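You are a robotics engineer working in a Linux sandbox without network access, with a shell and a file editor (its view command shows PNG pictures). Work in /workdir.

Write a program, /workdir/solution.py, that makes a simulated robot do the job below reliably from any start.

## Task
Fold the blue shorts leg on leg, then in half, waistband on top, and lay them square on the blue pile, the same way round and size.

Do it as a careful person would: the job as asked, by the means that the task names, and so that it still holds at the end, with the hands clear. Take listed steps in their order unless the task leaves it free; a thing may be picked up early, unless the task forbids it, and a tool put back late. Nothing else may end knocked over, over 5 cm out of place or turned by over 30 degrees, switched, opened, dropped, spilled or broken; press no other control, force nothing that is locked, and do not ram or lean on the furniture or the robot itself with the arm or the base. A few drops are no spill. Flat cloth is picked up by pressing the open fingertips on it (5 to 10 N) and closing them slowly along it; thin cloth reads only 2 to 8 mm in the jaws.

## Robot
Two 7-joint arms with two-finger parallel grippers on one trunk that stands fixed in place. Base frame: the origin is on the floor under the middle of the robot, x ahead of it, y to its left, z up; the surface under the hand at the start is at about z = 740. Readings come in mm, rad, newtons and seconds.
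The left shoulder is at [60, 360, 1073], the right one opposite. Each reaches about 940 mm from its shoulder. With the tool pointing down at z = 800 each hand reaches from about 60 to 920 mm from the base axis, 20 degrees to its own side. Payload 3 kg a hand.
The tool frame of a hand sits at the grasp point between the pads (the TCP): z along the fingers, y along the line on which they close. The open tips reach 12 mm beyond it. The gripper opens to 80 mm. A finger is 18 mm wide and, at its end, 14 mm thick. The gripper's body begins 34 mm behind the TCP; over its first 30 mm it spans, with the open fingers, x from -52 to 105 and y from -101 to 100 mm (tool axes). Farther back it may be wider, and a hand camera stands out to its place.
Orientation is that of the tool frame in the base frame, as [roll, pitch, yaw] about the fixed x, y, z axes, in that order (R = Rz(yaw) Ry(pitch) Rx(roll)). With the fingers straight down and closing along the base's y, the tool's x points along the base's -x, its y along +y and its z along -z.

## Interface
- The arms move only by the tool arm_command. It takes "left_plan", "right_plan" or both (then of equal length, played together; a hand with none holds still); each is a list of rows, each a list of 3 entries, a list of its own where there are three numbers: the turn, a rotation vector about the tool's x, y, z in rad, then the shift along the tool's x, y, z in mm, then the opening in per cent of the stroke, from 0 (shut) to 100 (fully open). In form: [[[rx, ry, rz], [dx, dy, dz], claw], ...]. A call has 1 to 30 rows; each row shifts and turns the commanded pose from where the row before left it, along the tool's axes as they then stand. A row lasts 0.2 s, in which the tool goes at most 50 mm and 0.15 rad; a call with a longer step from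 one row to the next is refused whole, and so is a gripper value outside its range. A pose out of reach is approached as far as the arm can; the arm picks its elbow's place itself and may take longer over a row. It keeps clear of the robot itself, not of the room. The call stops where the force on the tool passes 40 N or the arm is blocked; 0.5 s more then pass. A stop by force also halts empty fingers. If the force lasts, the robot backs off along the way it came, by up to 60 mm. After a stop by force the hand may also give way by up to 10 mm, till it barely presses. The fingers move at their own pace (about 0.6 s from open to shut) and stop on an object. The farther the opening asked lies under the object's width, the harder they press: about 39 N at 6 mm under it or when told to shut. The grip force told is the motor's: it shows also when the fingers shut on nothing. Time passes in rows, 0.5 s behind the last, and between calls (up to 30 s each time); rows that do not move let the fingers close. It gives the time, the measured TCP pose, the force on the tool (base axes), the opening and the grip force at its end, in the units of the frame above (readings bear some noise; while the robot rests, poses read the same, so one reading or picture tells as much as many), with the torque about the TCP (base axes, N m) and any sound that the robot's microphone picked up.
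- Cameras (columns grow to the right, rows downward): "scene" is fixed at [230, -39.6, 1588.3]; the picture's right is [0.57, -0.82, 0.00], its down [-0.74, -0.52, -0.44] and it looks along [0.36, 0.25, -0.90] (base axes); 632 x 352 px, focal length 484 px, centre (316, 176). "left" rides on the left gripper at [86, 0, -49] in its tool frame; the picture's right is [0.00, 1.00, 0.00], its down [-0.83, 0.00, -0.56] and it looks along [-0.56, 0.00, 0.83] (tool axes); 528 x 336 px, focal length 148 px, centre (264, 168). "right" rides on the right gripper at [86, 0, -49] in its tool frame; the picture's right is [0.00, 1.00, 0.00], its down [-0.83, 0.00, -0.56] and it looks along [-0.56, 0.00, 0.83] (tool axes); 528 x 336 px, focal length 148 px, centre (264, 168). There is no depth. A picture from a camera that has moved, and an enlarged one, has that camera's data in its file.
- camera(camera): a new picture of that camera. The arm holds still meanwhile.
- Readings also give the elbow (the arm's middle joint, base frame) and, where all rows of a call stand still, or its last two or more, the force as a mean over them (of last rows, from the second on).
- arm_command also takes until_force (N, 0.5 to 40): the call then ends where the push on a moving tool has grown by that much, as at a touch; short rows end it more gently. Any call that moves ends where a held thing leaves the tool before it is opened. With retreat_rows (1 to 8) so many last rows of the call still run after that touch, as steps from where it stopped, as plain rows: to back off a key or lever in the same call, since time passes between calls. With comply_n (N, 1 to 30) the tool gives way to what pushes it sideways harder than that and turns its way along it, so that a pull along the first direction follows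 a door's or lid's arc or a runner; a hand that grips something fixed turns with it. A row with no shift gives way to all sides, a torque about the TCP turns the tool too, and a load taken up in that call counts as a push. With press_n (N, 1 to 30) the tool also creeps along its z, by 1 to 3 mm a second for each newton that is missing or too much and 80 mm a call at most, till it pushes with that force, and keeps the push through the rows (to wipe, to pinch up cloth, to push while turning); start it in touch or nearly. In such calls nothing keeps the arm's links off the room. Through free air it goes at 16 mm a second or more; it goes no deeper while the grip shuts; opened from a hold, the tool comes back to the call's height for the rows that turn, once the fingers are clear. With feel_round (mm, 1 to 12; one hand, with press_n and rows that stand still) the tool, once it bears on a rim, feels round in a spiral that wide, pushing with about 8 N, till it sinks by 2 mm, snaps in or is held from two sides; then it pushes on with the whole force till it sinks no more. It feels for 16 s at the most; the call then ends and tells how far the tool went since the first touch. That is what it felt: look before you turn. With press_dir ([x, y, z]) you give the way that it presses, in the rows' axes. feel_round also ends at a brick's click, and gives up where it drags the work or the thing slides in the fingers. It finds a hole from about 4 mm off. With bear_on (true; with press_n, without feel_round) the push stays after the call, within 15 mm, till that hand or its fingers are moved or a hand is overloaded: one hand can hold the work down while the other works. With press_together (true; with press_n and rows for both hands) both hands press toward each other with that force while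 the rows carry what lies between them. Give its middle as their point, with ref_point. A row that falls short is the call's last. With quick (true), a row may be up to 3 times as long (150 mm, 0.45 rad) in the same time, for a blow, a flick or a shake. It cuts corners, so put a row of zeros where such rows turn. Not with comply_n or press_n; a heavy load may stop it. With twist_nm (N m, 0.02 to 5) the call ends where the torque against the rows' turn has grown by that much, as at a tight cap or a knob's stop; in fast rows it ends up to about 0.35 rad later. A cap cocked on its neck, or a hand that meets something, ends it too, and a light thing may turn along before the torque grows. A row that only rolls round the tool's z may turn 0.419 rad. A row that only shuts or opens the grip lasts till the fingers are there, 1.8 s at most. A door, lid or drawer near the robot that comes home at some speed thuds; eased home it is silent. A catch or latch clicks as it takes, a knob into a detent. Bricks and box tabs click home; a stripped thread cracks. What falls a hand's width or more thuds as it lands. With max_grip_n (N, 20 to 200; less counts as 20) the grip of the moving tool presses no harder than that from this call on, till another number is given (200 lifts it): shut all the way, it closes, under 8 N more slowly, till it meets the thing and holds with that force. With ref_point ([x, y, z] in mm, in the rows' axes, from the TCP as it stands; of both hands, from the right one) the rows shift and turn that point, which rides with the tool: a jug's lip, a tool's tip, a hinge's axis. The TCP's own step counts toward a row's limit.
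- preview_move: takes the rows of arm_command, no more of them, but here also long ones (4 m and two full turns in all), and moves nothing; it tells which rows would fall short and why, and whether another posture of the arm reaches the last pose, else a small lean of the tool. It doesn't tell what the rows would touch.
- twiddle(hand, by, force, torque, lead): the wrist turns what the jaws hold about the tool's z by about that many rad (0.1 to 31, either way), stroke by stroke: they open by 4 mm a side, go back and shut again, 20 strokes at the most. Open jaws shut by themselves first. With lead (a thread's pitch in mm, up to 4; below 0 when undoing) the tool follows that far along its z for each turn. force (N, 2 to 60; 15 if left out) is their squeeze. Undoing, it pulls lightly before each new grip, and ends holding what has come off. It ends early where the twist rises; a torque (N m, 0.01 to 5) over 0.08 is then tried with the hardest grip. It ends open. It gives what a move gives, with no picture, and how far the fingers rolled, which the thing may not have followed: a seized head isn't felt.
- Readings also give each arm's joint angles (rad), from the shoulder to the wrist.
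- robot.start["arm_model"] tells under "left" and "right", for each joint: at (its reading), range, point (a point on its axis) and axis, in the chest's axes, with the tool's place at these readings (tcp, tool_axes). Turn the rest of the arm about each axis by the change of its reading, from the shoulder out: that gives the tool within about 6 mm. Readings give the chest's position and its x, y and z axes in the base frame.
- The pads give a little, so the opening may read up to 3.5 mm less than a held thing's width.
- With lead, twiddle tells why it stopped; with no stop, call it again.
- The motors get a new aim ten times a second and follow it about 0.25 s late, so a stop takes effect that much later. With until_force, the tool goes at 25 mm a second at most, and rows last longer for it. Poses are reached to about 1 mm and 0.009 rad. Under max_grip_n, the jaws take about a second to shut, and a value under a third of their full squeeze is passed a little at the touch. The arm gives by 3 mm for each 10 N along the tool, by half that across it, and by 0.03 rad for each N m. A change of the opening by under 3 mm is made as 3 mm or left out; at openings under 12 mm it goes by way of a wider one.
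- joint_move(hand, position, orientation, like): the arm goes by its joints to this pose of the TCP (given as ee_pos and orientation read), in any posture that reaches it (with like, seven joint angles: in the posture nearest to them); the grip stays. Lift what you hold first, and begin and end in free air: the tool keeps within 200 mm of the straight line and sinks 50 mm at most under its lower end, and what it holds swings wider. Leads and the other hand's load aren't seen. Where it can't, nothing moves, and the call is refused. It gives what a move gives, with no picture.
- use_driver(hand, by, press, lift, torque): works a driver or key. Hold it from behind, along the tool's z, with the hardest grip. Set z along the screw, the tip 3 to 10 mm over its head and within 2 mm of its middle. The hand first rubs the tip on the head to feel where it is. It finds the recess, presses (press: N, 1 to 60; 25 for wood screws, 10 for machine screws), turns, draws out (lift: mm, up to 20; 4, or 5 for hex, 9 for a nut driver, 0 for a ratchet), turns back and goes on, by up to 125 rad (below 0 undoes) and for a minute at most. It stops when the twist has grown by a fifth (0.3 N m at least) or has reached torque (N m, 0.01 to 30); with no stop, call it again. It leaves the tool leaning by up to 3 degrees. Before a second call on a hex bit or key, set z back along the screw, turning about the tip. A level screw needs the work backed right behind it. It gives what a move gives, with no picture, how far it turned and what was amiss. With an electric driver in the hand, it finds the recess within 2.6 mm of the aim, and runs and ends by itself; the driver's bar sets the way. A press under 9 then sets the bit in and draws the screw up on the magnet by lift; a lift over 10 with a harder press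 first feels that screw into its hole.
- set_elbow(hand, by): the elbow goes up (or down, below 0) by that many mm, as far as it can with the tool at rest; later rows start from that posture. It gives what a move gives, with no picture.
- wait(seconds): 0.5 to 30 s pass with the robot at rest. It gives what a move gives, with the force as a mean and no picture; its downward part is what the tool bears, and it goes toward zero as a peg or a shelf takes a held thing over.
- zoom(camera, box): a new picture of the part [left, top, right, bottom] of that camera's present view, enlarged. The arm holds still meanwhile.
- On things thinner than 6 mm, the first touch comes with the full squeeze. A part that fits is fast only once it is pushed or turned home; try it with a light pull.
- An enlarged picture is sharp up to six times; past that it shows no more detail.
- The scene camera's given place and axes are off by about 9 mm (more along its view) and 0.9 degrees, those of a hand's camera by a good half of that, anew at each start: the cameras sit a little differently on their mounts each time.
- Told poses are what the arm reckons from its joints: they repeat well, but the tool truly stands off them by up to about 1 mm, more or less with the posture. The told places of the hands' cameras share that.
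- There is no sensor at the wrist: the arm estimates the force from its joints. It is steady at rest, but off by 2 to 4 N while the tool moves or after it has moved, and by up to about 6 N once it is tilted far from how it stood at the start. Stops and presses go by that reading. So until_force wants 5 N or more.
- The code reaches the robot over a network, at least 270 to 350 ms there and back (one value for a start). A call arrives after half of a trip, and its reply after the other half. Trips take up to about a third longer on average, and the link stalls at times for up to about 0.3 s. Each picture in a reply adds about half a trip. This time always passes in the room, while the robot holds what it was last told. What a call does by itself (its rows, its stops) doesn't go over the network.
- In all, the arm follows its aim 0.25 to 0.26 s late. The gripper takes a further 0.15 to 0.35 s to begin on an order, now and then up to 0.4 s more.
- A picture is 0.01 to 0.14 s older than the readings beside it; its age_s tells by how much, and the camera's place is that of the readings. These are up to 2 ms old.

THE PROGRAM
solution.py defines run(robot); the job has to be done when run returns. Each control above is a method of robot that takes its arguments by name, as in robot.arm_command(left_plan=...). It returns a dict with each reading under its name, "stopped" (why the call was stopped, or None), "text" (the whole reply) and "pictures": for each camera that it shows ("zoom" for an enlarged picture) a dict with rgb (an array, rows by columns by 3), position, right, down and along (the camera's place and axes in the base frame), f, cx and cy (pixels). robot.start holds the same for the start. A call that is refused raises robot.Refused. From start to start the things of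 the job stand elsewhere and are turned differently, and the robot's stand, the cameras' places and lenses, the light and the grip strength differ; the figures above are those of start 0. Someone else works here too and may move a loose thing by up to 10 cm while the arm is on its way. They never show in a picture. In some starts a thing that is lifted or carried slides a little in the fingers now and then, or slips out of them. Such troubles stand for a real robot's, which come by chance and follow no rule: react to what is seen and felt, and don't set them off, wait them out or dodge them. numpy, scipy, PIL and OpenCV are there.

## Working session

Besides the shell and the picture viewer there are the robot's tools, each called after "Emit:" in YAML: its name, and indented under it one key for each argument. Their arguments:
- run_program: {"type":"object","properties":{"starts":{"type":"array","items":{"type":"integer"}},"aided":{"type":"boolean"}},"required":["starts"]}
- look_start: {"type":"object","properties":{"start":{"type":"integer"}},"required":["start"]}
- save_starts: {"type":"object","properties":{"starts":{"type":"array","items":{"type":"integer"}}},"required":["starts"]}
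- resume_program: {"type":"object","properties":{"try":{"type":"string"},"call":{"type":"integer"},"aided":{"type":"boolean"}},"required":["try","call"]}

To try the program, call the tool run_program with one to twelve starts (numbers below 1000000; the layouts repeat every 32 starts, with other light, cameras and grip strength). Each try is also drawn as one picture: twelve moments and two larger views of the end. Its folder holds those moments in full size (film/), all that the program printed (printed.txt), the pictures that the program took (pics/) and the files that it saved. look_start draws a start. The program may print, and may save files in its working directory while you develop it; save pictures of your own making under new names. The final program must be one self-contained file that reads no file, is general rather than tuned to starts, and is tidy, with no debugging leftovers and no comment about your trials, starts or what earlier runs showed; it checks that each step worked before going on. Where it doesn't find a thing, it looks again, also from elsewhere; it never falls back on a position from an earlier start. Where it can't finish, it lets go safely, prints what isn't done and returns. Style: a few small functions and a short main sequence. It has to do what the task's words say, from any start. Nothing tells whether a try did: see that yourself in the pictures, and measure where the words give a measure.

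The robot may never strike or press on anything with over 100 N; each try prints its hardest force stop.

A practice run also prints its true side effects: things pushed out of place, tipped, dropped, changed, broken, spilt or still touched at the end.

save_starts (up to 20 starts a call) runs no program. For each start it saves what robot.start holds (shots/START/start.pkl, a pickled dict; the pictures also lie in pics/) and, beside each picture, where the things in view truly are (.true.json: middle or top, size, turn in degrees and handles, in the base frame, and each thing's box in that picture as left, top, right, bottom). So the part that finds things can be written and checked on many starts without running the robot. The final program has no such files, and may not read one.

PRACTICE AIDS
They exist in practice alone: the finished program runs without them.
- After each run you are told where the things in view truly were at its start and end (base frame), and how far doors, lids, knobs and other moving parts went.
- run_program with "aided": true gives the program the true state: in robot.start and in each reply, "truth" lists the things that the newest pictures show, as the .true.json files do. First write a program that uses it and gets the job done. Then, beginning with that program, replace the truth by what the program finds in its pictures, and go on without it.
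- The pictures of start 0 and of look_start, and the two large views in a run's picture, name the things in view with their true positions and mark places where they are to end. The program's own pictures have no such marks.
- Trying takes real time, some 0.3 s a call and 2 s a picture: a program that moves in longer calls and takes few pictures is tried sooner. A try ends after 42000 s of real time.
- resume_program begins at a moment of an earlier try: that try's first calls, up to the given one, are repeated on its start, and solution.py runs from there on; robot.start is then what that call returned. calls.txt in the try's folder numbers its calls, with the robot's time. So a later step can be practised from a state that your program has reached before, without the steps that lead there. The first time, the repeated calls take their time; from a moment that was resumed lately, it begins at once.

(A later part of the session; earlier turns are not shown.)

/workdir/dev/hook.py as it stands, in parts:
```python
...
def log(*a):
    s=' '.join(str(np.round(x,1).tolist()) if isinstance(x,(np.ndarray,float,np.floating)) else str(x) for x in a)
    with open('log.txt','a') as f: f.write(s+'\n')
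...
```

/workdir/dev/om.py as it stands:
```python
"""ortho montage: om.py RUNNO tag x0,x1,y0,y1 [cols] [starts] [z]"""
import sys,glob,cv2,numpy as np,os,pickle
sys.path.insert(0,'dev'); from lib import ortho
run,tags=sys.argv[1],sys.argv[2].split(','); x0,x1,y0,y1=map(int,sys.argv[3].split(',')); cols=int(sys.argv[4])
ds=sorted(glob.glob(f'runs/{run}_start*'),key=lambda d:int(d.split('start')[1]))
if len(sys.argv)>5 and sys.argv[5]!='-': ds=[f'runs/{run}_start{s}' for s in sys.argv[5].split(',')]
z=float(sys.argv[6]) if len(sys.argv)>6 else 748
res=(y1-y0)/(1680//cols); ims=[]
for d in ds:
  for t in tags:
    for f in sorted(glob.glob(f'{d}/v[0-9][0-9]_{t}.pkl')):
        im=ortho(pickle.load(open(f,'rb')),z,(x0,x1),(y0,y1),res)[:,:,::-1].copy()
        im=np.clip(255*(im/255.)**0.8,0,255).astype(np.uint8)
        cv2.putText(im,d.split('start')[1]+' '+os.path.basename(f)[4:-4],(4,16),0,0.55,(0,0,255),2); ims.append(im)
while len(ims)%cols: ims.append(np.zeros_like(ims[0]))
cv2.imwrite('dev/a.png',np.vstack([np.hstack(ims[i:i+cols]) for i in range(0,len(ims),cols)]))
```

```bash
cd /workdir; cat > dev/ls.sh <<'E'
#!/bin/bash
# ls.sh RUN pattern
cd /workdir; for d in $(ls -d runs/$1_start* | sort -t t -k3 -n); do echo "${d##*start}: $(grep -E "$2" $d/log.txt | sed -e 's/, /,/g' -e "s/'//g" -e 's/left: /L/;s/right: /R/' | cut -c1-${3:-170} | tr '\n' ' ')"; done
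E
chmod +x dev/ls.sh; dev/ls.sh 015 "^(PINCH|FOLDED)" | sed -e 's/PINCH //g'; dev/ls.sh 015 "^STRIP" 200; grep -E "^ +[0-9]+ (fold|smooth)" runs/015_start15/log.txt | sed -e 's/, /,/g' | cut -c4-190 | tail -4;  grep -E "^ +[0-9]+ (smooth)" runs/015_start20/log.txt | sed -e 's/, /,/g' | cut -c4-190 | tail -4; grep -E "^ +[0-9]+ (carry)" runs/015_start16/log.txt | sed -e 's/, /,/g' | cut -c4-190; python3 dev/om.py 015 raw-r,strip-r 260,860,-280,200 6
```

```text
0: {L2.5,R2.2} {L3.2,R3.6} {L7.2} FOLDED 1220.5 ([[27,-300,775],[-3,-315,742],[472,-192,744],[472,-175,763],[468,2,753]],775.0) {L8.6,R9.0} 
2: {L5.6,R3.5} FOLDED 750.9 ([[-2,-298,753],[1,-342,742],[471,-190,745],[465,-177,774],[454,-8,761]],774.0) {L8.3,R8.5} 
6: {L6.4,R3.8} FOLDED 738.9 ([[7,-258,758],[-3,-310,742],[477,-196,744],[471,-184,773],[477,-11,758]],773.0) {L8.7,R9.3} 
9: {L4.5,R3.1} FOLDED 819.5 ([[0,-255,749],[0,-313,743],[476,-200,745],[475,-177,771],[481,-12,756]],771.0) {L9.1,R10.4} 
10: {L8.1,R3.1} FOLDED 769.1 ([[-1,-254,764],[-1,-315,743],[475,-196,745],[466,-167,777],[474,-15,761]],777.0) {L9.0,R8.1} 
15: {L8.3,R4.2} FOLDED 737.8 ([[3,-244,757],[0,-315,743],[478,-195,745],[460,-150,768],[477,4,742]],774.0) 
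16: {L9.8,R4.2} FOLDED 827.2 ([[7,-267,753],[4,-314,742],[479,-196,745],[471,-169,780],[480,-14,760]],780.0) {L9.5,R7.6} 
19: {L4.2,R4.0} FOLDED 838.7 ([[10,-246,755],[-5,-313,743],[473,-203,745],[473,-170,768],[479,-7,747]],777.0) {L8.6,R7.9} 
20: {L5.9,R2.2} {R4.2} FOLDED 1005.0 ([[15,-259,759],[-4,-315,743],[474,-204,745],[476,-175,769],[479,-10,752]],771.0) 
21: {L5.9,R3.3} FOLDED 976.5 ([[2,-231,751],[-4,-307,743],[477,-204,745],[476,-172,773],[483,-9,751]],773.0) {L10.2,R10.9} 
25: {L5.4,R3.6} FOLDED 815.7 ([[0,-274,758],[-5,-321,743],[472,-199,745],[469,-182,772],[469,-13,759]],772.0) {L8.8,R7.4} 
30: {L8.6,R2.3} {R3.9} FOLDED 915.5 ([[9,-239,751],[-3,-314,743],[475,-203,745],[474,-165,773],[481,-6,747]],773.0) {L9.8,R10.5} 
0: STRIP o[297,-87] yaw 4.5 size [472,300] ([[18,-335,761],[-3,-316,742],[472,-192,743],[472,-180,764],[468,4,750]],767.0) [[-147,146],[-118,147],[-111,146],[-47,149]] 
2: STRIP o[287,-105] yaw 6.5 size [471,309] ([[21,-364,765],[1,-342,742],[471,-191,743],[468,-196,765],[455,-10,752]],766.0) [[-153,148],[-117,152],[-106,153],[-37,150]] 
6: STRIP o[292,-32] yaw 2.25 size [470,286] ([[6,-279,755],[-2,-311,742],[477,-196,743],[470,-201,767],[478,-14,752]],770.0) [[-141,135],[-119,139],[-114,142],[-52,138]] 
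9: STRIP o[295,-70] yaw 1.75 size [469,305] ([[12,-334,752],[0,-313,742],[477,-201,743],[478,-193,767],[480,-11,753]],768.0) [[-152,142],[-115,152],[-108,151],[-40,149]] 
10: STRIP o[298,-84] yaw 2.0 size [468,318] ([[12,-343,746],[-1,-316,742],[475,-197,743],[470,-198,773],[475,-15,753]],775.0) [[-159,147],[-116,158],[-105,159],[-34,154]] 
15: 
16: STRIP o[299,-31] yaw 1.25 size [469,312] ([[14,-337,750],[5,-315,742],[479,-197,743],[478,-201,767],[481,-16,754]],770.0) [[-156,144],[-116,154],[-107,155],[-37,151]] 
19: STRIP o[347,-44] yaw 3.5 size [477,288] ([[9,-253,755],[-4,-313,742],[476,-201,744],[475,-183,767],[478,-3,744]],768.0) [[-144,140],[-127,139],[-122,140],[-57,136]] 
20: 
21: STRIP o[304,-52] yaw 2.75 size [471,293] ([[10,-317,751],[-4,-308,742],[477,-204,744],[477,-192,769],[483,-7,746]],769.0) [[-145,137],[-118,146],[-112,144],[-52,143]] 
25: STRIP o[301,-83] yaw 2.5 size [473,315] ([[16,-346,757],[-5,-319,742],[472,-200,743],[472,-199,766],[469,-15,751]],767.0) [[-157,149],[-116,156],[-106,157],[-34,156]] 
30: STRIP o[292,-44] yaw 3.5 size [476,289] ([[10,-285,768],[-1,-317,742],[475,-203,744],[474,-186,769],[479,-5,743]],777.0) [[-144,137],[-123,144],[-117,143],[-56,137]] 
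 34 smooth  | [345,34,802] F[0,0,0] w32.0 | [345,-91,812] F[0,0,0] w47.7 
 35 smooth  | [346,35,768] F[0,1,0] w32.0 | [345,-91,813] F[0,0,1] w47.7 
 36 smooth {'press_n': 6} | [346,33,763] F[0,0,1] w32.0 | [345,-91,813] F[0,0,1] w47.7 
 37 smooth  | [346,33,763] F[0,1,0] w32.0 | [344,-90,775] F[-1,0,0] w47.7 
 38 smooth  | [344,3,802] F[0,2,0] w31.9 | [345,-121,812] F[0,0,1] w47.9 
 39 smooth  | [344,3,767] F[0,2,0] w31.9 | [344,-121,812] F[0,0,0] w47.9 
 40 smooth {'press_n': 6} | [344,0,759] F[0,2,3] w31.9 | [344,-121,812] F[0,0,0] w47.9 
 41 smooth  | [344,0,759] F[1,1,3] w31.9 | [344,-122,775] F[2,0,0] w47.9 
 57 carry  | [500,90,827] F[1,0,-1] w79.8 | [506,-121,826] F[-1,2,-2] w80.1 
 58 carry  | [500,91,767] F[1,-1,0] w79.8 | [505,-122,769] F[0,3,1] w80.1 
 59 carry {'press_n': 10} | [502,88,758] F[3,-1,10] w9.5 | [507,-121,757] F[-3,2,9] w7.6 
 60 carry  | [502,87,1052] F[1,-2,-3] w9.5 | [506,-125,1053] F[-1,2,-2] w6.7 
 61 carry  | [668,-216,1055] F[0,-1,-5] w8.7 | [677,-426,1054] F[-2,3,-2] w6.7 
 62 carry  | [421,-223,800] F[2,-2,-1] w9.0 | [428,-436,795] F[5,3,12] w7.8 
 63 carry  | [415,-223,801] F[0,-2,-2] w47.9 | [419,-436,792] F[-3,3,5] w31.6 STOP stopped in row 3 (right hand): the force on the tool passed its limit at 55 N (the reading
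```

View /workdir/dev/a.png

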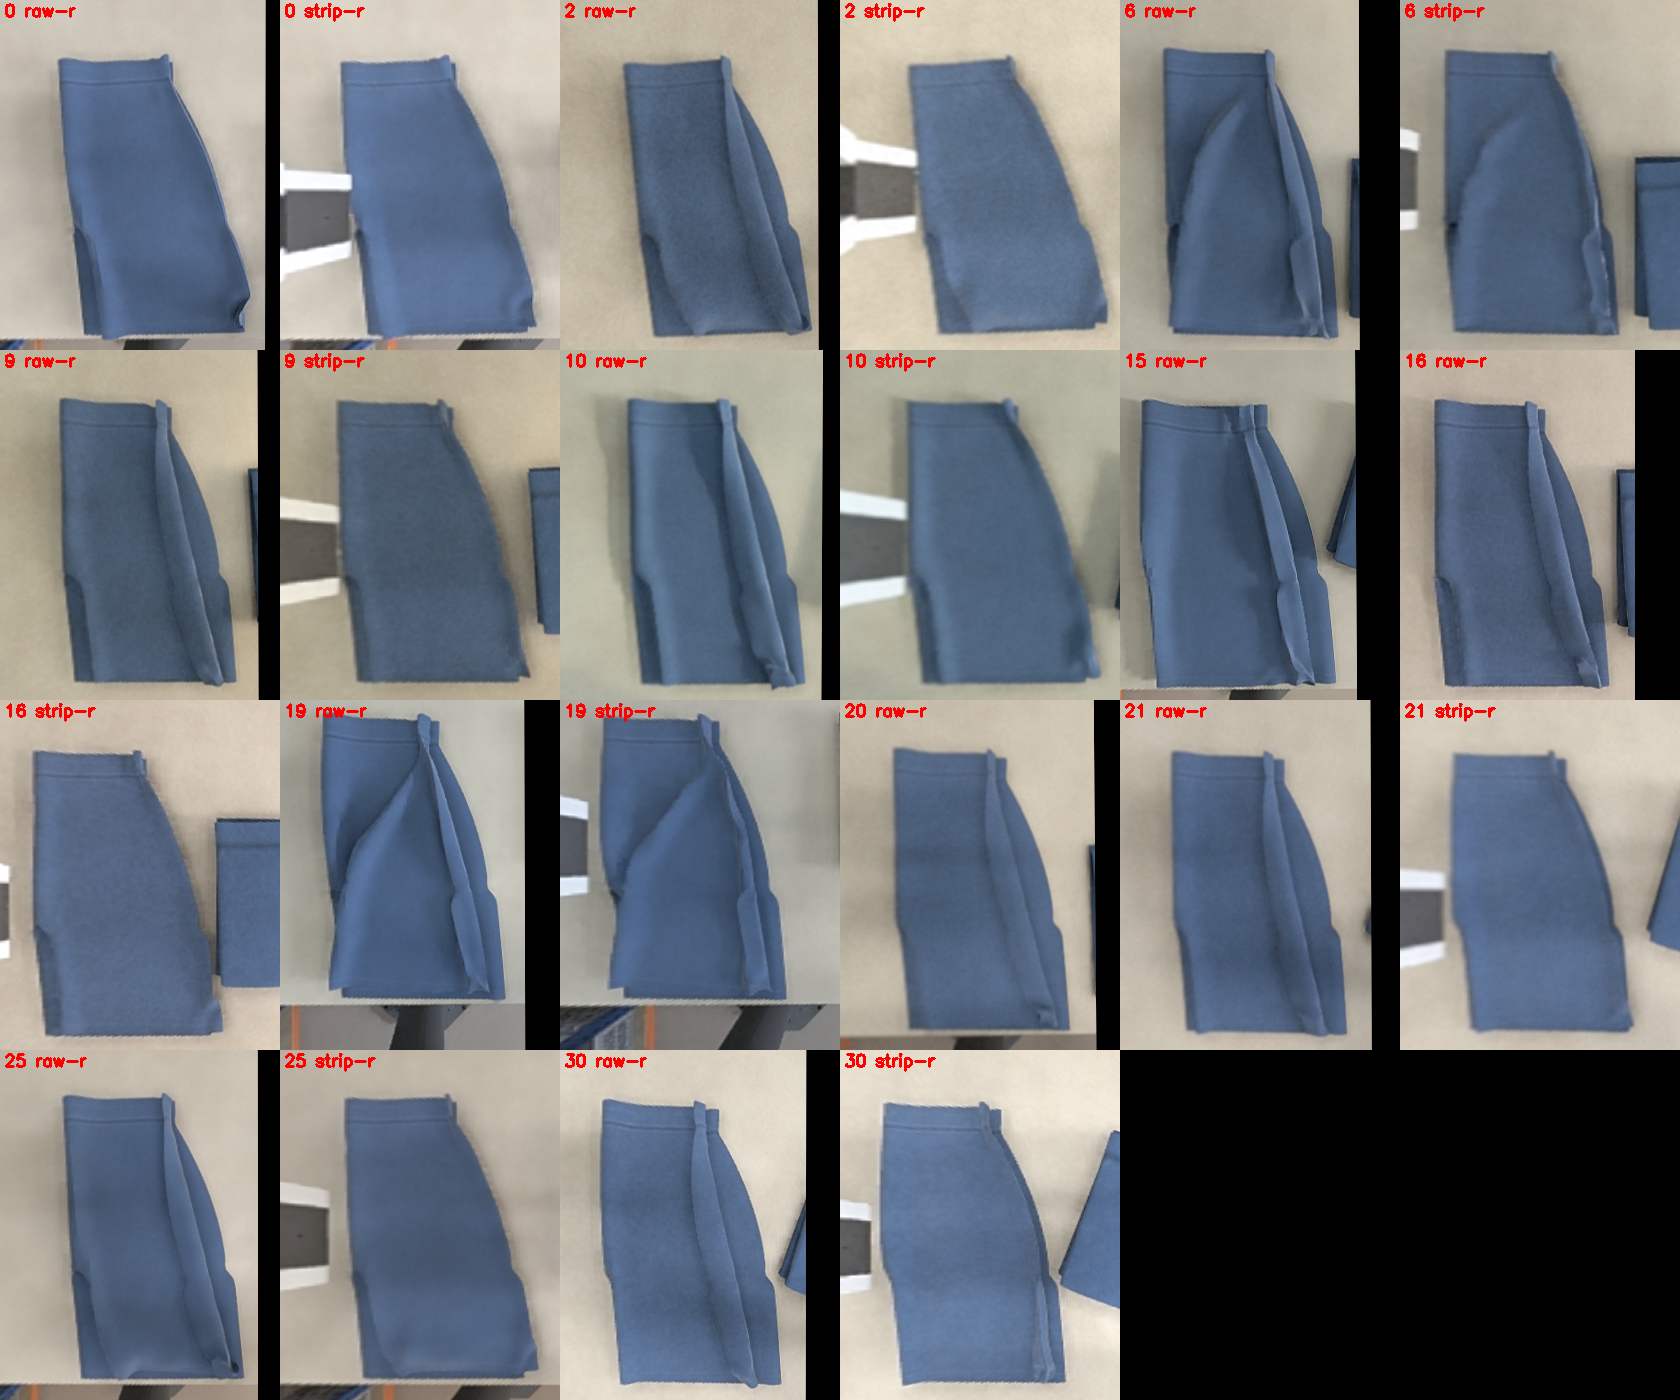

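```bash
cd /workdir; ls; ls dev; cat dev/mk.sh; cat dev/p1_see.py
```

```text
dev
pics
runs
shots
solution.py
start0
a.png
b.png
e1.py
e2.py
e3.py
e4.py
e5.py
e6.py
e7.py
e8.py
fake.py
fake2.py
hook.py
ik.py
lib.py
ls.sh
m0.png
m1.png
m2.png
m3.png
main.py
mk.sh
mont.py
ol.py
om.py
p1_see.py
p2_arms.py
p3_job.py
pm.py
r1.py
r2.py
rm.py
see.py
summ.py
t1.py
t2.py
t3.py
t4.py
v1.py
v13.py
v15.py
v2.py
vm.py
#!/bin/bash
cd /workdir; cat dev/p1_see.py dev/p2_arms.py dev/p3_job.py > dev/main.py
if [ "$1" = final ]; then cp dev/main.py solution.py; exit; fi
cat dev/main.py dev/hook.py $1 > solution.py
python3 - >> solution.py <<'P'
import pickle,os
print('KEYS=',{int(s):list(pickle.load(open(f'/workdir/shots/{s}/start.pkl','rb'))['left_ee_pos']) for s in os.listdir('/workdir/shots')})
P
"""Fold the blue shorts leg on leg, then in half, and lay them on the blue pile.

Lengths are in mm and angles in degrees. On a piece of cloth, s runs from its near edge
away from the robot and t from its middle to the left.
"""
import cv2
import numpy as np
from scipy.ndimage import gaussian_filter1d, map_coordinates
from scipy.optimize import least_squares
from scipy.spatial.transform import Rotation as Rot

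HANDS = ('left', 'right')
UP = np.array([0.0, 0.0, 1.0])
TABLE = 740.0
CLOTH = TABLE + 4           # height of the rim of flat cloth
TIP = 12.0                  # the fingertips reach this far beyond the TCP
GRIPPER = np.array([[226, 192], [302, 192], [368, 262], [528, 262],
                    [528, 336], [0, 336], [0, 262], [160, 262]])   # pixels that the shut hand hides


class Failed(Exception):
    """A step did not work."""


def heading(yaw):
    return np.array([np.cos(np.radians(yaw)), np.sin(np.radians(yaw)), 0.0])


# ---------------------------------------------------------------- seeing

def sample(image, pixels):
    return map_coordinates(image, [pixels[..., 1], pixels[..., 0]], order=1, mode='nearest')


class View:
    """A hand camera's picture; blue is 1 on the cloth and 0 off it, free is 1 where the hand hides nothing."""

    def __init__(self, hand, picture):
        self.hand = hand
        self.place = np.array(picture['position'], float)
        self.axes = np.array([picture['right'], picture['down'], picture['along']], float).T
        self.focal, self.centre = picture['f'], np.array([picture['cx'], picture['cy']]) - 0.5
        self.rgb = cv2.GaussianBlur(picture['rgb'].astype(np.float32), (0, 0), 0.7)
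        self.free = np.zeros(self.rgb.shape[:2], np.uint8)
        self.free[3:-3, 3:-3] = 1
        cv2.fillPoly(self.free, [GRIPPER], 0)
        red, blue = self.rgb[..., 0], self.rgb[..., 2]
        hue, lit = (blue + 8) / (red + 8), (self.free > 0) & (self.rgb.max(2) > 40)
        cloth = lit & (hue > 1.22)
        rim = lit & ~cloth & (cv2.dilate(cloth.astype(np.uint8), np.ones((15, 15))) > 0)
        excess = blue - (np.median(hue[rim]) if rim.any() else 1) * red
        self.blue = excess / (np.median(excess[cloth]) if cloth.any() else 255)

    def camera(self, mounts):
        """Place and axes of the camera, corrected by the shift and turn of its mount."""
        mount = mounts[self.hand]
        return self.place + self.axes @ mount[:3], self.axes @ Rot.from_rotvec(mount[3:]).as_matrix()

    def pixels(self, points, mounts):
        place, axes = self.camera(mounts)
        rays = (points - place) @ axes
        return self.focal * rays[..., :2] / np.maximum(rays[..., 2:], 1) + self.centre

    def points(self, pixels, z, mounts):
        place, axes = self.camera(mounts)
        rays = np.c_[(pixels - self.centre) / self.focal, np.ones(len(pixels))] @ axes.T
        return place + rays * (z - place[2]) / rays[:, 2:]

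    def edges(self):
        """Pixels on the cloth's outline, and each pixel's signed distance from that outline."""
        fine = (cv2.resize(self.blue, None, fx=3, fy=3, interpolation=cv2.INTER_CUBIC) > 0.5).astype(np.uint8)
        outside, inside = (cv2.distanceTransform(mask, cv2.DIST_L2, 0) for mask in (1 - fine, fine))
        distance = cv2.resize((outside - inside + fine - 0.5) / 3, None, fx=1 / 3, fy=1 / 3, interpolation=cv2.INTER_AREA)
        pixels = (np.argwhere(inside == 1)[::9, ::-1] + 0.5) / 3 - 0.5
        return pixels[sample(self.free, pixels) > 0], distance


class Patch:
    """The outline of a piece of cloth, in a frame along its straight edges."""

    def __init__(self, outline):
        self.outline = outline
        self.area = cv2.contourArea(outline[:, :2].astype(np.float32))
        self.yaw = max(np.arange(-45, 45, 0.25), key=self.straightness)
        self.u, self.v = heading(self.yaw), heading(self.yaw + 90)
        s, t = outline @ self.u, outline @ self.v
        near, far = np.median(s[s < s.min() + 15]), np.median(s[s > s.max() - 15])
        self.length, self.width = far - near, np.ptp(t)
        self.origin = near * self.u + (t.min() + t.max()) / 2 * self.v
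        self.middle = self.origin + self.length / 2 * self.u

    def straightness(self, yaw):
        offsets = [self.outline @ heading(yaw + turn) for turn in (0, 90)]
        counts = [np.bincount((d - d.min() + 10.5).astype(int)).astype(float) for d in offsets]
        return sum((gaussian_filter1d(c, 2.5, mode='constant') ** 2).sum() for c in counts)

    def at(self, s, t, height=0.0):
        """The TCP's place with the fingertips that high over the table at s, t."""
        return self.origin + s * self.u + t * self.v + (TABLE + TIP + height) * UP

    def local(self, points):
        return (points - self.origin) @ np.c_[self.u, self.v]

    def sides(self, s):
        """t of the right and the left edge at s."""
        along, across = self.local(self.outline).T
        band = across[abs(along - s) < 6]
        return (band.min(), band.max()) if len(band) else (0.0, 0.0)


def patches(views, mounts, z=CLOTH):
    """The pieces of blue cloth that the views show at height z, the largest first."""
    x, y = np.meshgrid(np.arange(150, 1100, 2.0), np.arange(-850, 800, 2.0), indexing='ij')
    grid = np.dstack([x, y, np.full_like(x, z)])
    total, weights = 0.0, 1e-9
    for view in views:
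        pixels, place = view.pixels(grid, mounts).astype(np.float32), view.camera(mounts)[0]
        steepness = (place[2] - z) / np.linalg.norm(grid - place, axis=-1)
        weight = cv2.remap(view.free, pixels, None, cv2.INTER_NEAREST) * steepness ** 6
        total, weights = total + weight * cv2.remap(view.blue, pixels, None, cv2.INTER_LINEAR), weights + weight
    mask = cv2.morphologyEx((total / weights > 0.5).astype(np.uint8), cv2.MORPH_OPEN, np.ones((3, 3)))
    contours = cv2.findContours(mask, cv2.RETR_EXTERNAL, cv2.CHAIN_APPROX_NONE)[0]
    found = [Patch(grid[c[:, 0, 1], c[:, 0, 0]]) for c in contours if cv2.contourArea(c) > 90 ** 2]
    return sorted(found, key=lambda patch: -patch.area)


def fit_mounts(views, flat, mounts):
    """The cameras' mount errors that make all views agree on a flat patch, and what is left over in pixels."""
    polygon, pairs = flat.outline[:, :2].astype(np.float32), []
    edges = [view.edges() for view in views]
    for view, (pixels, _) in zip(views, edges):
        points = view.points(pixels, CLOTH, mounts)
        near = np.array([abs(cv2.pointPolygonTest(polygon, tuple(p[:2]), True)) < 30 for p in points], bool)
        for other, (_, distance) in zip(views, edges):
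            clear = sample(cv2.erode(other.free, np.ones((17, 17))), other.pixels(points, mounts)) > 0
            if other is not view:
                pairs.append((view, pixels[near & clear], other, distance))

    def scaled(x):
        return dict(zip(HANDS, x.reshape(2, 6) * [6, 6, 8, 0.01, 0.01, 0.01]))

    def misfit(x):
        trial = scaled(x)
        return np.concatenate([sample(distance, other.pixels(view.points(pixels, CLOTH, trial), trial))
                               for view, pixels, other, distance in pairs] + [x])

    fit = least_squares(misfit, np.zeros(12), loss='soft_l1', f_scale=0.7, max_nfev=30)
    return scaled(fit.x), np.percentile(abs(fit.fun), 75)


def table_edge(views, mounts, shorts):
    """x of the table's near edge in front of the shorts, or of the hem if no edge shows."""
    xs = shorts.outline[:, 0].min() - 6 - np.arange(150.0)
    x, y = np.meshgrid(xs, shorts.middle[1] + np.arange(-250, 250, 5.0), indexing='ij')
    grid, steps = np.dstack([x, y, np.full_like(x, TABLE)]), []
    for view in views:
        pixels = view.pixels(grid, mounts)
        colour = np.log(np.dstack([sample(view.rgb[..., c], pixels) for c in range(3)]) + 10)
        clear = sample(view.free, pixels).all(axis=0)
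        steps.append(np.linalg.norm(colour[6:] - colour[:-6], axis=-1)[:, clear])
    step = np.median(np.hstack(steps + [np.zeros((len(xs) - 6, 1))]), axis=1)
    step[:np.argmax(np.diff(step) > 0)] = 0     # the blur of the hem
    first = np.argmax(step > 0.1)
    return xs[3 + first + np.argmax(step[first:first + 10])] if step.max() > 0.1 else xs[0]
```

```bash
cd /workdir; cat dev/p2_arms.py
```

```text
# ---------------------------------------------------------------- moving

def tool(yaw, lean=0.0, roll=0.0):
    """Fingers down; at yaw 0 they close along y, lean points them toward +x and roll toward +y."""
    return Rot.from_euler('ZXY', [yaw, roll, 180 - lean], degrees=True)


def eye(point, height, yaw, lean):
    """The pose of a shut hand whose camera stands that high over the table at point."""
    turn = tool(yaw, lean)
    return np.array([point[0], point[1], TABLE + height]) - turn.apply([86, 0, -50]), turn, 0


def left_reaches(place, turn):
    """Whether the left wrist, 207 mm behind the TCP and 88 mm aside, stays within the arm's stretch."""
    along, wrist = turn.apply(UP), place - 207 * turn.apply(UP) - [60, 360, 1073]
    return np.hypot(wrist @ along, np.linalg.norm(np.cross(wrist, along)) - 88) < 706


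class Arms:
    """Both arms and their cameras. A pose is (place, turn, opening); a goal maps hands to poses."""

    def __init__(self, robot):
        self.robot, self.state = robot, robot.start
        self.opening = dict.fromkeys(HANDS, 100.0)
        self.mounts = dict.fromkeys(HANDS, np.zeros(6))
        self.holding = False

    def pose(self, hand):
        return (np.array(self.state[hand + '_ee_pos'], float),
                Rot.from_euler('xyz', self.state[hand + '_orientation']), self.opening[hand])

    def width(self, hand):
        return self.state[hand + '_grip_width']

    def play(self, goals, **options):
        """Sends one row for each goal. Returns why the arms were stopped, or None."""
        for first in range(0, len(goals), 30):
            plans = {}
            for hand in goals[0]:
                poses = [self.pose(hand)] + [goal[hand] for goal in goals[first:first + 30]]
                plans[hand + '_plan'] = [[(a.inv() * b).as_rotvec().tolist(), a.inv().apply(q - p).tolist(), float(opening)]
                                         for (p, a, _), (q, b, opening) in zip(poses, poses[1:])]
                self.opening[hand] = poses[-1][2]
            self.state = self.robot.arm_command(**plans, **options)
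            if self.state['stopped']:
                return self.state['stopped']
        return None

    def follow(self, goals, step=45, exact=True, **options):
        """Goes through the goals in straight lines and, if exact, checks that the last is reached."""
        rows, last = [], {hand: self.pose(hand) for hand in goals[0]}
        for goal in goals:
            legs = {h: (p, a, goal[h][0] - p, (a.inv() * goal[h][1]).as_rotvec()) for h, (p, a, _) in last.items()}
            count = 1 + int(max(max(np.linalg.norm(d) / step, np.linalg.norm(r) / 0.14) for _, _, d, r in legs.values()))
            rows += [{h: (p + d * k / count, a * Rot.from_rotvec(r * k / count), goal[h][2])
                      for h, (p, a, d, r) in legs.items()} for k in range(1, count + 1)]
            last = goal
        stopped = self.play(rows, **options)
        short = max(np.linalg.norm(self.pose(hand)[0] - last[hand][0]) for hand in last)
        if exact and (stopped or short > 25):
            raise Failed(f'a move ended {short:.0f} mm short ({stopped or "out of reach"})')

    def go(self, step=45, exact=True, **goal):
        self.follow([goal], step, exact)

    def rise(self, height, **openings):
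        self.go(exact=False, **{hand: (self.pose(hand)[0] + height * UP, self.pose(hand)[1], opening)
                                for hand, opening in openings.items()})

    def pinch(self, goal, travel, force, rows):
        """Presses the open fingertips on the cloth and shuts them slowly while the hands travel."""
        self.go(25, **{hand: (place - 11 * turn.apply(UP), turn, opening) for hand, (place, turn, opening) in goal.items()})
        start = {hand: self.pose(hand) for hand in goal}
        parts = np.clip(np.arange(-5, rows + 3) / rows, 0, 1)
        if self.play([{h: (p + travel[h] * part, a, opening * (1 - part)) for h, (p, a, opening) in start.items()}
                      for part in parts], press_n=force):
            self.play([{hand: self.pose(hand) for hand in goal}] * 4, press_n=force)

    def look(self, **goal):
        """The views of these hands from these poses, or from as near to them as they get."""
        self.follow([goal, goal], exact=False)
        return [View(hand, self.robot.camera(camera=hand)['pictures'][hand]) for hand in goal]


# ---------------------------------------------------------------- finding things

def look_across(arms, point):
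    """Both hands' views of what lies about point, from its left and its right."""
    return arms.look(left=eye(point + [0, 245, 0], 400, -90, -6), right=eye(point - [0, 245, 0], 400, 90, -6))


def survey(arms):
    """Finds the shorts and the pile, and calibrates the hand cameras on the shorts' outline."""
    for x, y in ((520, 25), (600, 120), (480, -100)):
        views = arms.look(left=eye([x, y + 275], 420, 0, -28), right=eye([x, y - 275], 420, 0, -28))
        found = patches(views, arms.mounts)
        if len(found) < 2:
            continue
        shorts, pile = found[0].middle, found[1].middle
        views += arms.look(left=eye(shorts + [-20, 380, 0], 330, 30, -28), right=eye(shorts + [0, -190, 0], 360, 90, -34))
        views += arms.look(left=eye(shorts + [0, 150, 0], 330, -90, -34), right=eye(pile + [0, 50, 0], 400, 90, -34))
        views += look_across(arms, shorts)
        mounts, misfit = fit_mounts(views, found[0], arms.mounts)
        if misfit < 1.0:
            arms.mounts = mounts
            return found[:2]
    raise Failed('the shorts and the pile were not found')


def nearest(views, mounts, z, point):
    return min(patches(views, mounts, z), key=lambda patch: np.linalg.norm(patch.middle - point), default=None)


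def find(arms, look, point, z):
    """The cloth about point and the views of it; looks again until the views are centred on it."""
    for _ in range(3):
        views = look(arms, point)
        patch = nearest(views, arms.mounts, z, point)
        if patch and np.linalg.norm(patch.middle - point) < 40:
            return patch, views
        point = patch.middle if patch else point + [50, 50, 0]
    raise Failed('the cloth was not found again')


def look_at_pile(arms, point, height=400):
    return arms.look(right=eye(point + [0, 75, 0], height, 90, -34))


def measure_pile(arms, point):
    """The pile's outline, and the height of its top garment's rim, from its length as seen from two heights."""
    far, (high,) = find(arms, look_at_pile, point, CLOTH)
    near, (low,) = find(arms, lambda arms, point: look_at_pile(arms, point, 260), far.middle, CLOTH)
    heights = [view.camera(arms.mounts)[0][2] - CLOTH for view in (high, low)]
    rim = CLOTH + np.clip((far.length - near.length) / (far.length / heights[0] - near.length / heights[1]), 0, 120)
    return nearest([high], arms.mounts, rim, far.middle), rim
```

```bash
cd /workdir; cat dev/p3_job.py; cat dev/hook.py; ls dev/v*.py; cat dev/v015.py 2>/dev/null
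```

```text
# ---------------------------------------------------------------- the job

HEM_YAW, HEM_LEAN, HEM_IN, END_ROLL, SLACK, ARC = 30, 26, 12, 0, 0, 1.0
HEM_WAY = [(0.087, 0.98), (0.12, 0.90), (0.3, 0.76), (0.55, 0.56), (0.8, 0.3), (0.95, 0.06)]
WAIST_WAY = [(0.087, 0.996), (0.19, 0.93), (0.36, 0.79), (0.58, 0.58), (0.82, 0.28), (1.02, 0.08)]
STROKE = 11
END_Z = 31
GRIP_LEFT, GRIP_RIGHT = 40, 22


def slide(arms, shorts, target):
    """Presses on both sides of the flat shorts and slides them square, the middle of their hems to target."""
    s = 0.47 * shorts.length
    right, left = shorts.sides(s)

    def hands(part, height):
        yaw = shorts.yaw * (1 - part)
        middle = shorts.at(0, 0, height) + (target - shorts.origin) * part + s * heading(yaw)
        return {'left': (middle + (left - 16) * heading(yaw + 90), tool(yaw - 90), 60),
                'right': (middle + (right + 16) * heading(yaw + 90), tool(yaw + 90), 60)}

    arms.go(**hands(0, 60))
    arms.go(25, **hands(0, 9))
    rows = 1 + int(max(np.linalg.norm(hands(1, 0)[h][0] - hands(0, 0)[h][0]) for h in HANDS) / 12)
    arms.play([hands(max(k, 0) / rows, 9) for k in range(-6, rows + 1)], press_n=5)
    arms.rise(70, left=60, right=60)


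def square_shorts(arms, shorts, pile):
    """Brings the flat shorts square and clear of the pile, to where both hands reach their left side."""
    shorts, views = find(arms, look_across, shorts.middle, CLOTH)
    if np.ptp(shorts.sides(15)) < 1.2 * np.ptp(shorts.sides(shorts.length - 15)):
        raise Failed('the shorts do not lie flat with their hems toward the robot')
    x = max(table_edge(views, arms.mounts, shorts) + 10, 285)
    clear = max(p[1] - shorts.sides(p[0] - x)[0] for p in pile.outline[::8]) + 15
    target = np.array([x, max(clear, 100 + 0.4 * (x - 285)), 0])
    for _ in range(3):
        if abs(shorts.yaw) < 2.5 and np.linalg.norm(shorts.origin - target) < 16:
            break
        slide(arms, shorts, target)
        shorts, _ = find(arms, look_across, target + shorts.length / 2 * heading(0), CLOTH)
    return shorts


def grip(arms, goal, travel, force, rows, least):
    """Pinches the cloth, and again with any hand that holds less than least, which is all the layers."""
    arms.go(**{hand: (place + 70 * UP, turn, opening) for hand, (place, turn, opening) in goal.items()})
    arms.holding = True
    for more in (0, 2, 4):
        arms.pinch(goal, travel, force + more, rows)
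        goal = {hand: pose for hand, pose in goal.items() if arms.width(hand) < least[hand]}
        if not goal:
            return
        if more < 4:
            for height in (0, 20):
                arms.rise(height, **{hand: pose[2] for hand, pose in goal.items()})
    check_held(arms)


def check_held(arms):
    if min(map(arms.width, HANDS)) < 1:
        raise Failed('a hand does not hold the cloth')


def fold_leg_on_leg(arms, shorts):
    """The right hand takes the left hem corner, the left hand the left waist corner, and both turn that half over."""
    yaw, u, v, top = shorts.yaw, shorts.u, shorts.v, shorts.length - 17
    outward = heading(yaw + HEM_YAW + 90)
    hem = shorts.at(HEM_IN, shorts.sides(HEM_IN)[1] - 2, 3) - 24 * outward
    waist = shorts.at(top, shorts.sides(top - 5)[1] - 19, 3)
    arms.go(left=(waist + 130 * UP - 60 * u + 60 * v, tool(yaw - 100), 50), right=(shorts.at(120, -80, 150), tool(yaw + 10), 42))
    grip(arms, {'left': (waist, tool(yaw - 180, -25), 50), 'right': (hem, tool(yaw + HEM_YAW, HEM_LEAN), 42)},
         {'left': -18 * v, 'right': -15 * outward}, 9, 10, {'left': 3.6, 'right': 2.8})
    (hem_s, hem_r), (waist_s, waist_r) = (shorts.local(arms.pose(hand)[0]) for hand in ('right', 'left'))

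    def hands(part, hem, waist):
        lean = np.interp(part, [0, 0.3, 0.6, 1], [HEM_LEAN, HEM_LEAN / 2, 0, -15])
        roll = np.interp(part, [0, 0.05, 0.2, 0.4, 0.7], [0, 3, 31, 31, END_ROLL])     # keeps the right arm under the left
        return {'right': (shorts.at(hem_s + SLACK * np.sin(np.pi * part), -hem[0] * hem_r, 3 + hem[1] * hem_r), tool(yaw + HEM_YAW * (1 - part), lean, roll), 0),
                'left': (shorts.at(waist_s, -waist[0] * waist_r, 3 + waist[1] * waist_r), tool(yaw - 180, -25 - 5 * part), 0)}

    way = [hands(a / np.pi, *[(-np.cos(a), ARC * np.sin(a))] * 2) for a in np.radians(np.linspace(6, 88, 14))]
    way += [hands(0.53 + 0.47 * w[0], h, w) for h, w in zip(HEM_WAY, WAIST_WAY)]
    arms.follow(way, 26)
    check_held(arms)
    (left, left_turn, _), (right, right_turn, _) = arms.pose('left'), arms.pose('right')
    arms.follow([{'left': (left - back * u + up * UP, left_turn, 50), 'right': (right - out * v + up * UP, right_turn, 50)}
                 for back, out, up in [(5, 5, 0), (10, 10, 0), (15, 15, 0), (25, 30, 3), (35, 45, 6), (35, 55, 40), (30, 45, 80)]])
    arms.holding = False
    arms.go(left=(shorts.at(330, 100, 200), tool(yaw - 90), 0), right=(shorts.at(60, -200, 120), tool(yaw + 45), 0))


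def smooth(arms, shorts):
    """At the hem, the hip and the waist, the left hand holds the layers down and the right brushes the top one outward."""
    for s, opening in ((50, 60), (0.55 * shorts.length, 60), (shorts.length - 50, 60)):
        edge, far = shorts.sides(s)[0], np.interp(s, [250, 430], [0, 12])
        pin, brush = tool(shorts.yaw - 90, 18), tool(shorts.yaw + 90, 0, -far)
        t = min(edge + 80, -150)
        arms.go(left=(shorts.at(s, t + 125, 50), pin, 40), right=(shorts.at(s, t, 60), brush, opening))
        arms.go(25, left=(shorts.at(s, t + 125, 16), pin, 40))
        arms.play([{'left': arms.pose('left')}] * 6, press_n=6)
        way = [(0, t, STROKE + far / 2), (0, edge - 20, STROKE + far / 2), (0, edge - 20, 25), (20, edge - 15, 60)]
        arms.follow([{'right': (shorts.at(s + ds, t, height), brush, opening)} for ds, t, height in way], 30)
        arms.rise(45, left=40)
    arms.rise(120, left=0, right=0)


def check_strip(arms, shorts):
    """The outline of the shorts folded leg on leg, if they are that."""
    strip, _ = find(arms, look_across, shorts.middle - shorts.width / 4 * shorts.v, CLOTH + 8)
    if abs(strip.width - shorts.width / 2) > 45 or abs(strip.length - shorts.length) > 40:
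        raise Failed('the legs do not lie on each other')
    return strip


def fold_onto_pile(arms, strip, pile, rim):
    """Lifts the strip by its fold line, so that it hangs in half, and lays it on the pile, free ends first."""
    s = strip.length - pile.length + 6
    right, left = strip.sides(s)[0] + GRIP_RIGHT, strip.sides(s + 40)[1] - GRIP_LEFT
    grip(arms, {'left': (strip.at(s, left, 5), tool(strip.yaw - 90, 18), 100), 'right': (strip.at(s, right, 5), tool(strip.yaw + 90), 100)},
         dict.fromkeys(HANDS, 0), 10, 14, dict.fromkeys(HANDS, 6.5))
    start = arms.pose('left')[0]
    span = (start - arms.pose('right')[0]) @ strip.v + 3

    def hands(place, yaw, roll, lean=30, opening=0):
        other = place - span * heading(yaw + 90)
        tilt = np.interp(np.hypot(other[0] - 60, other[1] + 360), [260, 450, 600, 880], [-22, 12, 25, 58]) * min(1, roll / 25)
        return {'left': (place, tool(yaw - 90, lean, roll), opening), 'right': (other, tool(yaw + 90, 0, -tilt), opening)}

    def above(goal, opening=0):
        """The goal with each hand raised by as much as its lower finger dips, tilted and opened."""
        return {hand: (place + (abs(turn.as_matrix()[2, :2]) @ [9, 14 + 0.4 * opening]) * UP, turn, opening)
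                for hand, (place, turn, _) in goal.items()}

    yaw = pile.yaw + 0.9
    end = pile.at(pile.length / 2 - 99, left - 4, rim - TABLE - TIP + END_Z)
    while not left_reaches(*above(hands(end, yaw, 25))['left'][:2]):
        end = end + [-1.2, 1.4, 0.8]
    for swing in range(0, 90, 2):
        top = end + 250 * heading(yaw + swing) + 235 * UP
        if left_reaches(*hands(top, yaw + swing, 60)['left'][:2]):
            break
    arms.follow([hands(start + height * UP, strip.yaw, 0, 18) for height in (20, 50, 300)], 30)
    check_held(arms)
    start, parts = arms.pose('left')[0], np.clip(np.arange(1, 20) / 17, 0, 1)
    arms.follow([hands(start + (top + 30 * UP - start) * q, strip.yaw + (yaw + swing - strip.yaw) * q, 60 * q, 18 + 12 * q)
                 for q in parts ** 2 * (3 - 2 * parts)], 48)
    check_held(arms)
    arms.follow([above(hands(end + (top - end) * q, yaw + swing * q ** 0.5, 25 + 35 * q)) for q in np.linspace(1, 0, 19)])
    check_held(arms)
    arms.follow([{hand: (place - back * heading(yaw) + up * UP, turn, opening) for hand, (place, turn, _) in above(hands(end, yaw, 25), opening).items()}
                 for back, up, opening in [(5, 0, 20), (10, 0, 40), (20, 2, 60), (35, 4, 60), (55, 10, 60), (65, 40, 60), (30, 90, 60), (0, 170, 60)]], exact=False)
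    arms.holding = False


def check_stack(arms, pile, rim):
    """Checks that nothing stands out over the pile's edges."""
    arms.go(exact=False, left=(np.array([450, 200, 1000.0]), tool(-45), 0))
    stack, _ = find(arms, look_at_pile, pile.middle, rim + 12)
    before, after = pile.local(pile.outline), pile.local(stack.outline)
    over = max(*(after.max(0) - before.max(0)), *(before.min(0) - after.min(0)))
    if over > 25:
        raise Failed(f'the shorts do not lie square on the pile (out by {over:.0f} mm)')
    return stack


def withdraw(arms):
    """Sets down what is held, and takes the hands clear."""
    if arms.holding:
        drop = max(0, min(arms.pose(hand)[0][2] for hand in HANDS) - TABLE - 70)
        arms.follow([{hand: (arms.pose(hand)[0] - drop * UP, *arms.pose(hand)[1:]) for hand in HANDS}], exact=False, until_force=12)
        arms.rise(0, left=60, right=60)
    arms.go(exact=False, **{hand: (place + max(0, TABLE + 250 - place[2]) * UP, turn, 60)
                            for hand, (place, turn, _) in zip(HANDS, map(arms.pose, HANDS))})


def run(robot):
    arms = Arms(robot)
    try:
        shorts, pile = survey(arms)
        shorts = square_shorts(arms, shorts, pile)
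        fold_leg_on_leg(arms, shorts)
        smooth(arms, shorts)
        pile, rim = measure_pile(arms, pile.middle)
        fold_onto_pile(arms, check_strip(arms, shorts), pile, rim)
        check_stack(arms, pile, rim)
        print('The shorts are folded and lie on the pile.')
    except (Failed, robot.Refused) as trouble:
        print('Not done:', trouble)
    withdraw(arms)


# ================= development wrapper
import pickle, time, zlib, traceback
def log(*a):
    s=' '.join(str(np.round(x,1).tolist()) if isinstance(x,(np.ndarray,float,np.floating)) else str(x) for x in a)
    with open('log.txt','a') as f: f.write(s+'\n')
def ri(x): return np.round(np.array(x,float)).astype(int).tolist()
DEV={'stage':'start','n':0,'truth':None,'calls':0}
class Spy:
    def __init__(s,r): s.r=r; s.start=r.start; s.Refused=r.Refused
    def __getattr__(s,k): return getattr(s.r,k)
    def arm_command(s,**k):
        L=s.r.arm_command(**k); DEV['calls']+=1
        log('   ',DEV['calls'],DEV['stage'],{a:b for a,b in k.items() if not a.endswith('plan')} or '',*[f"| {ri(L[h+'_ee_pos'])} F{ri(L[h+'_wrist_force'])} w{L[h+'_grip_width']}" for h in HANDS],('STOP '+L['stopped'][:90]) if L['stopped'] else '')
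        return L
    def camera(s,camera,tag=None):
        r=s.r.camera(camera=camera); p=dict(r['pictures'][camera]); DEV['n']+=1; DEV['calls']+=1
        name=f"v{DEV['n']:02d}_{tag or DEV['stage']+'-'+camera[0]}"; p['hand']=camera; p['mounts']=DEV['arms'].mounts
        cv2.imwrite(name+'.png',p['rgb'][:,:,::-1]); pickle.dump(p,open(name+'.pkl','wb'))
        for t in r.get('truth',[]):
            if t['name']=='blue shorts': DEV['truth']=t
            if t['name'].startswith('folded') and t['centre'][2]>756: DEV['pile']=t
        return r
def _wrap(name,after=None):
    f=globals()[name]
    def g(*a,**k):
        old=DEV['stage']; DEV['stage']=name.split('_')[-1] if name.startswith(('measure','check')) else name.split('_')[0]
        if name=='fold_onto_pile': DEV['stage']='carry'
        if old=='stack': DEV['stage']='stack'
        try: r=f(*a,**k)
        finally: DEV['stage']=old
        if after: after(r,*a)
        return r
    globals()[name]=g
def _p(p): return f'o{ri(p.origin[:2])} yaw {p.yaw} size {ri([p.length,p.width])}'
def _corners(p):
    T=DEV['truth']
    if not T: return ''
    C=np.array(T['own_corners']+[T['neck']],float); return ri(np.c_[p.local(C),C[:,2]]),T['top_z']
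def _pile(r,*a):
    P=DEV.get('pile'); log('PILE',_p(r[0]),'rim',r[1],(ri(r[0].local(np.array(P['centre']))-[r[0].length/2,0]),P['yaw']+90,P['centre']) if P else '')
    DEV['piles']=DEV.get('piles',[])+[r]; pickle.dump([(p.outline,z) for p,z in DEV['piles']],open('piles.pkl','wb'))
    if len(DEV['piles'])>1:
        p=DEV['piles'][0][0]; b,c=p.local(p.outline),p.local(r[0].outline)
        log('OVER far,left',ri(c.max(0)-b.max(0)),'near,right',ri(b.min(0)-c.min(0)),_corners(p))
_wrap('survey',lambda r,A:log('SURVEY',_p(r[0]),_p(r[1]),ri(A.mounts['left'][:3]),ri(A.mounts['right'][:3])))
_wrap('square_shorts',lambda r,*a:(DEV.update(flat=r),log('SQUARE',_p(r),_corners(r))))
def _folded(r,A,S):
    if globals().get('PEEK'):
        DEV['stage']='raw'; A.look(right=eye(S.middle-[0,200,0],400,90,-6),left=(S.at(330,260,200),tool(-90),0)) if 0 else (A.go(left=(S.at(330,260,200),tool(-90),0)),A.look(right=eye(S.middle-[0,200,0],400,90,-6))); DEV['stage']='start'
    log('FOLDED',time.time()-DEV['t0'],_corners(S))
_wrap('fold_leg_on_leg',_folded); _wrap('smooth')
_wrap('check_strip',lambda r,*a:log('STRIP',_p(r),_corners(DEV['flat']),ri([r.sides(20),r.sides(212),r.sides(252),r.sides(r.length-20)])))
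_wrap('fold_onto_pile',lambda r,*a:log('LAID',time.time()-DEV['t0']))
_wrap('check_stack'); _wrap('measure_pile',_pile)
_find=find
def find(A,look,pt,z):
    r=_find(A,look,pt,z)
    if DEV['stage']=='stack': _pile((r[0],z))
    return r
_pinch=Arms.pinch
def _pinch2(s,goal,*a): _pinch(s,goal,*a); log('PINCH',{h:s.width(h) for h in goal})
Arms.pinch=_pinch2
_init=Arms.__init__
def _init2(s,r): _init(s,r); DEV['arms']=s
Arms.__init__=_init2
def key(start): return min(KEYS,key=lambda s:np.linalg.norm(np.array(KEYS[s])-start['left_ee_pos'])) if 'KEYS' in globals() else None
_run=run; _print=print
def print(*a): _print(*a); log('SAID',*a)
def run(robot):
    DEV['t0']=time.time(); k=key(robot.start); log('KEY',k)
    v=variant(k) if 'variant' in globals() else {}
    globals().update(v); log('VARIANT',v)
    try: _run(Spy(robot))
    except Exception: log('ERROR',traceback.format_exc()); raise
    log('END',time.time()-DEV['t0'],DEV['arms'].state['clock'])
dev/v1.py
dev/v13.py
dev/v15.py
dev/v2.py
dev/vm.py
```

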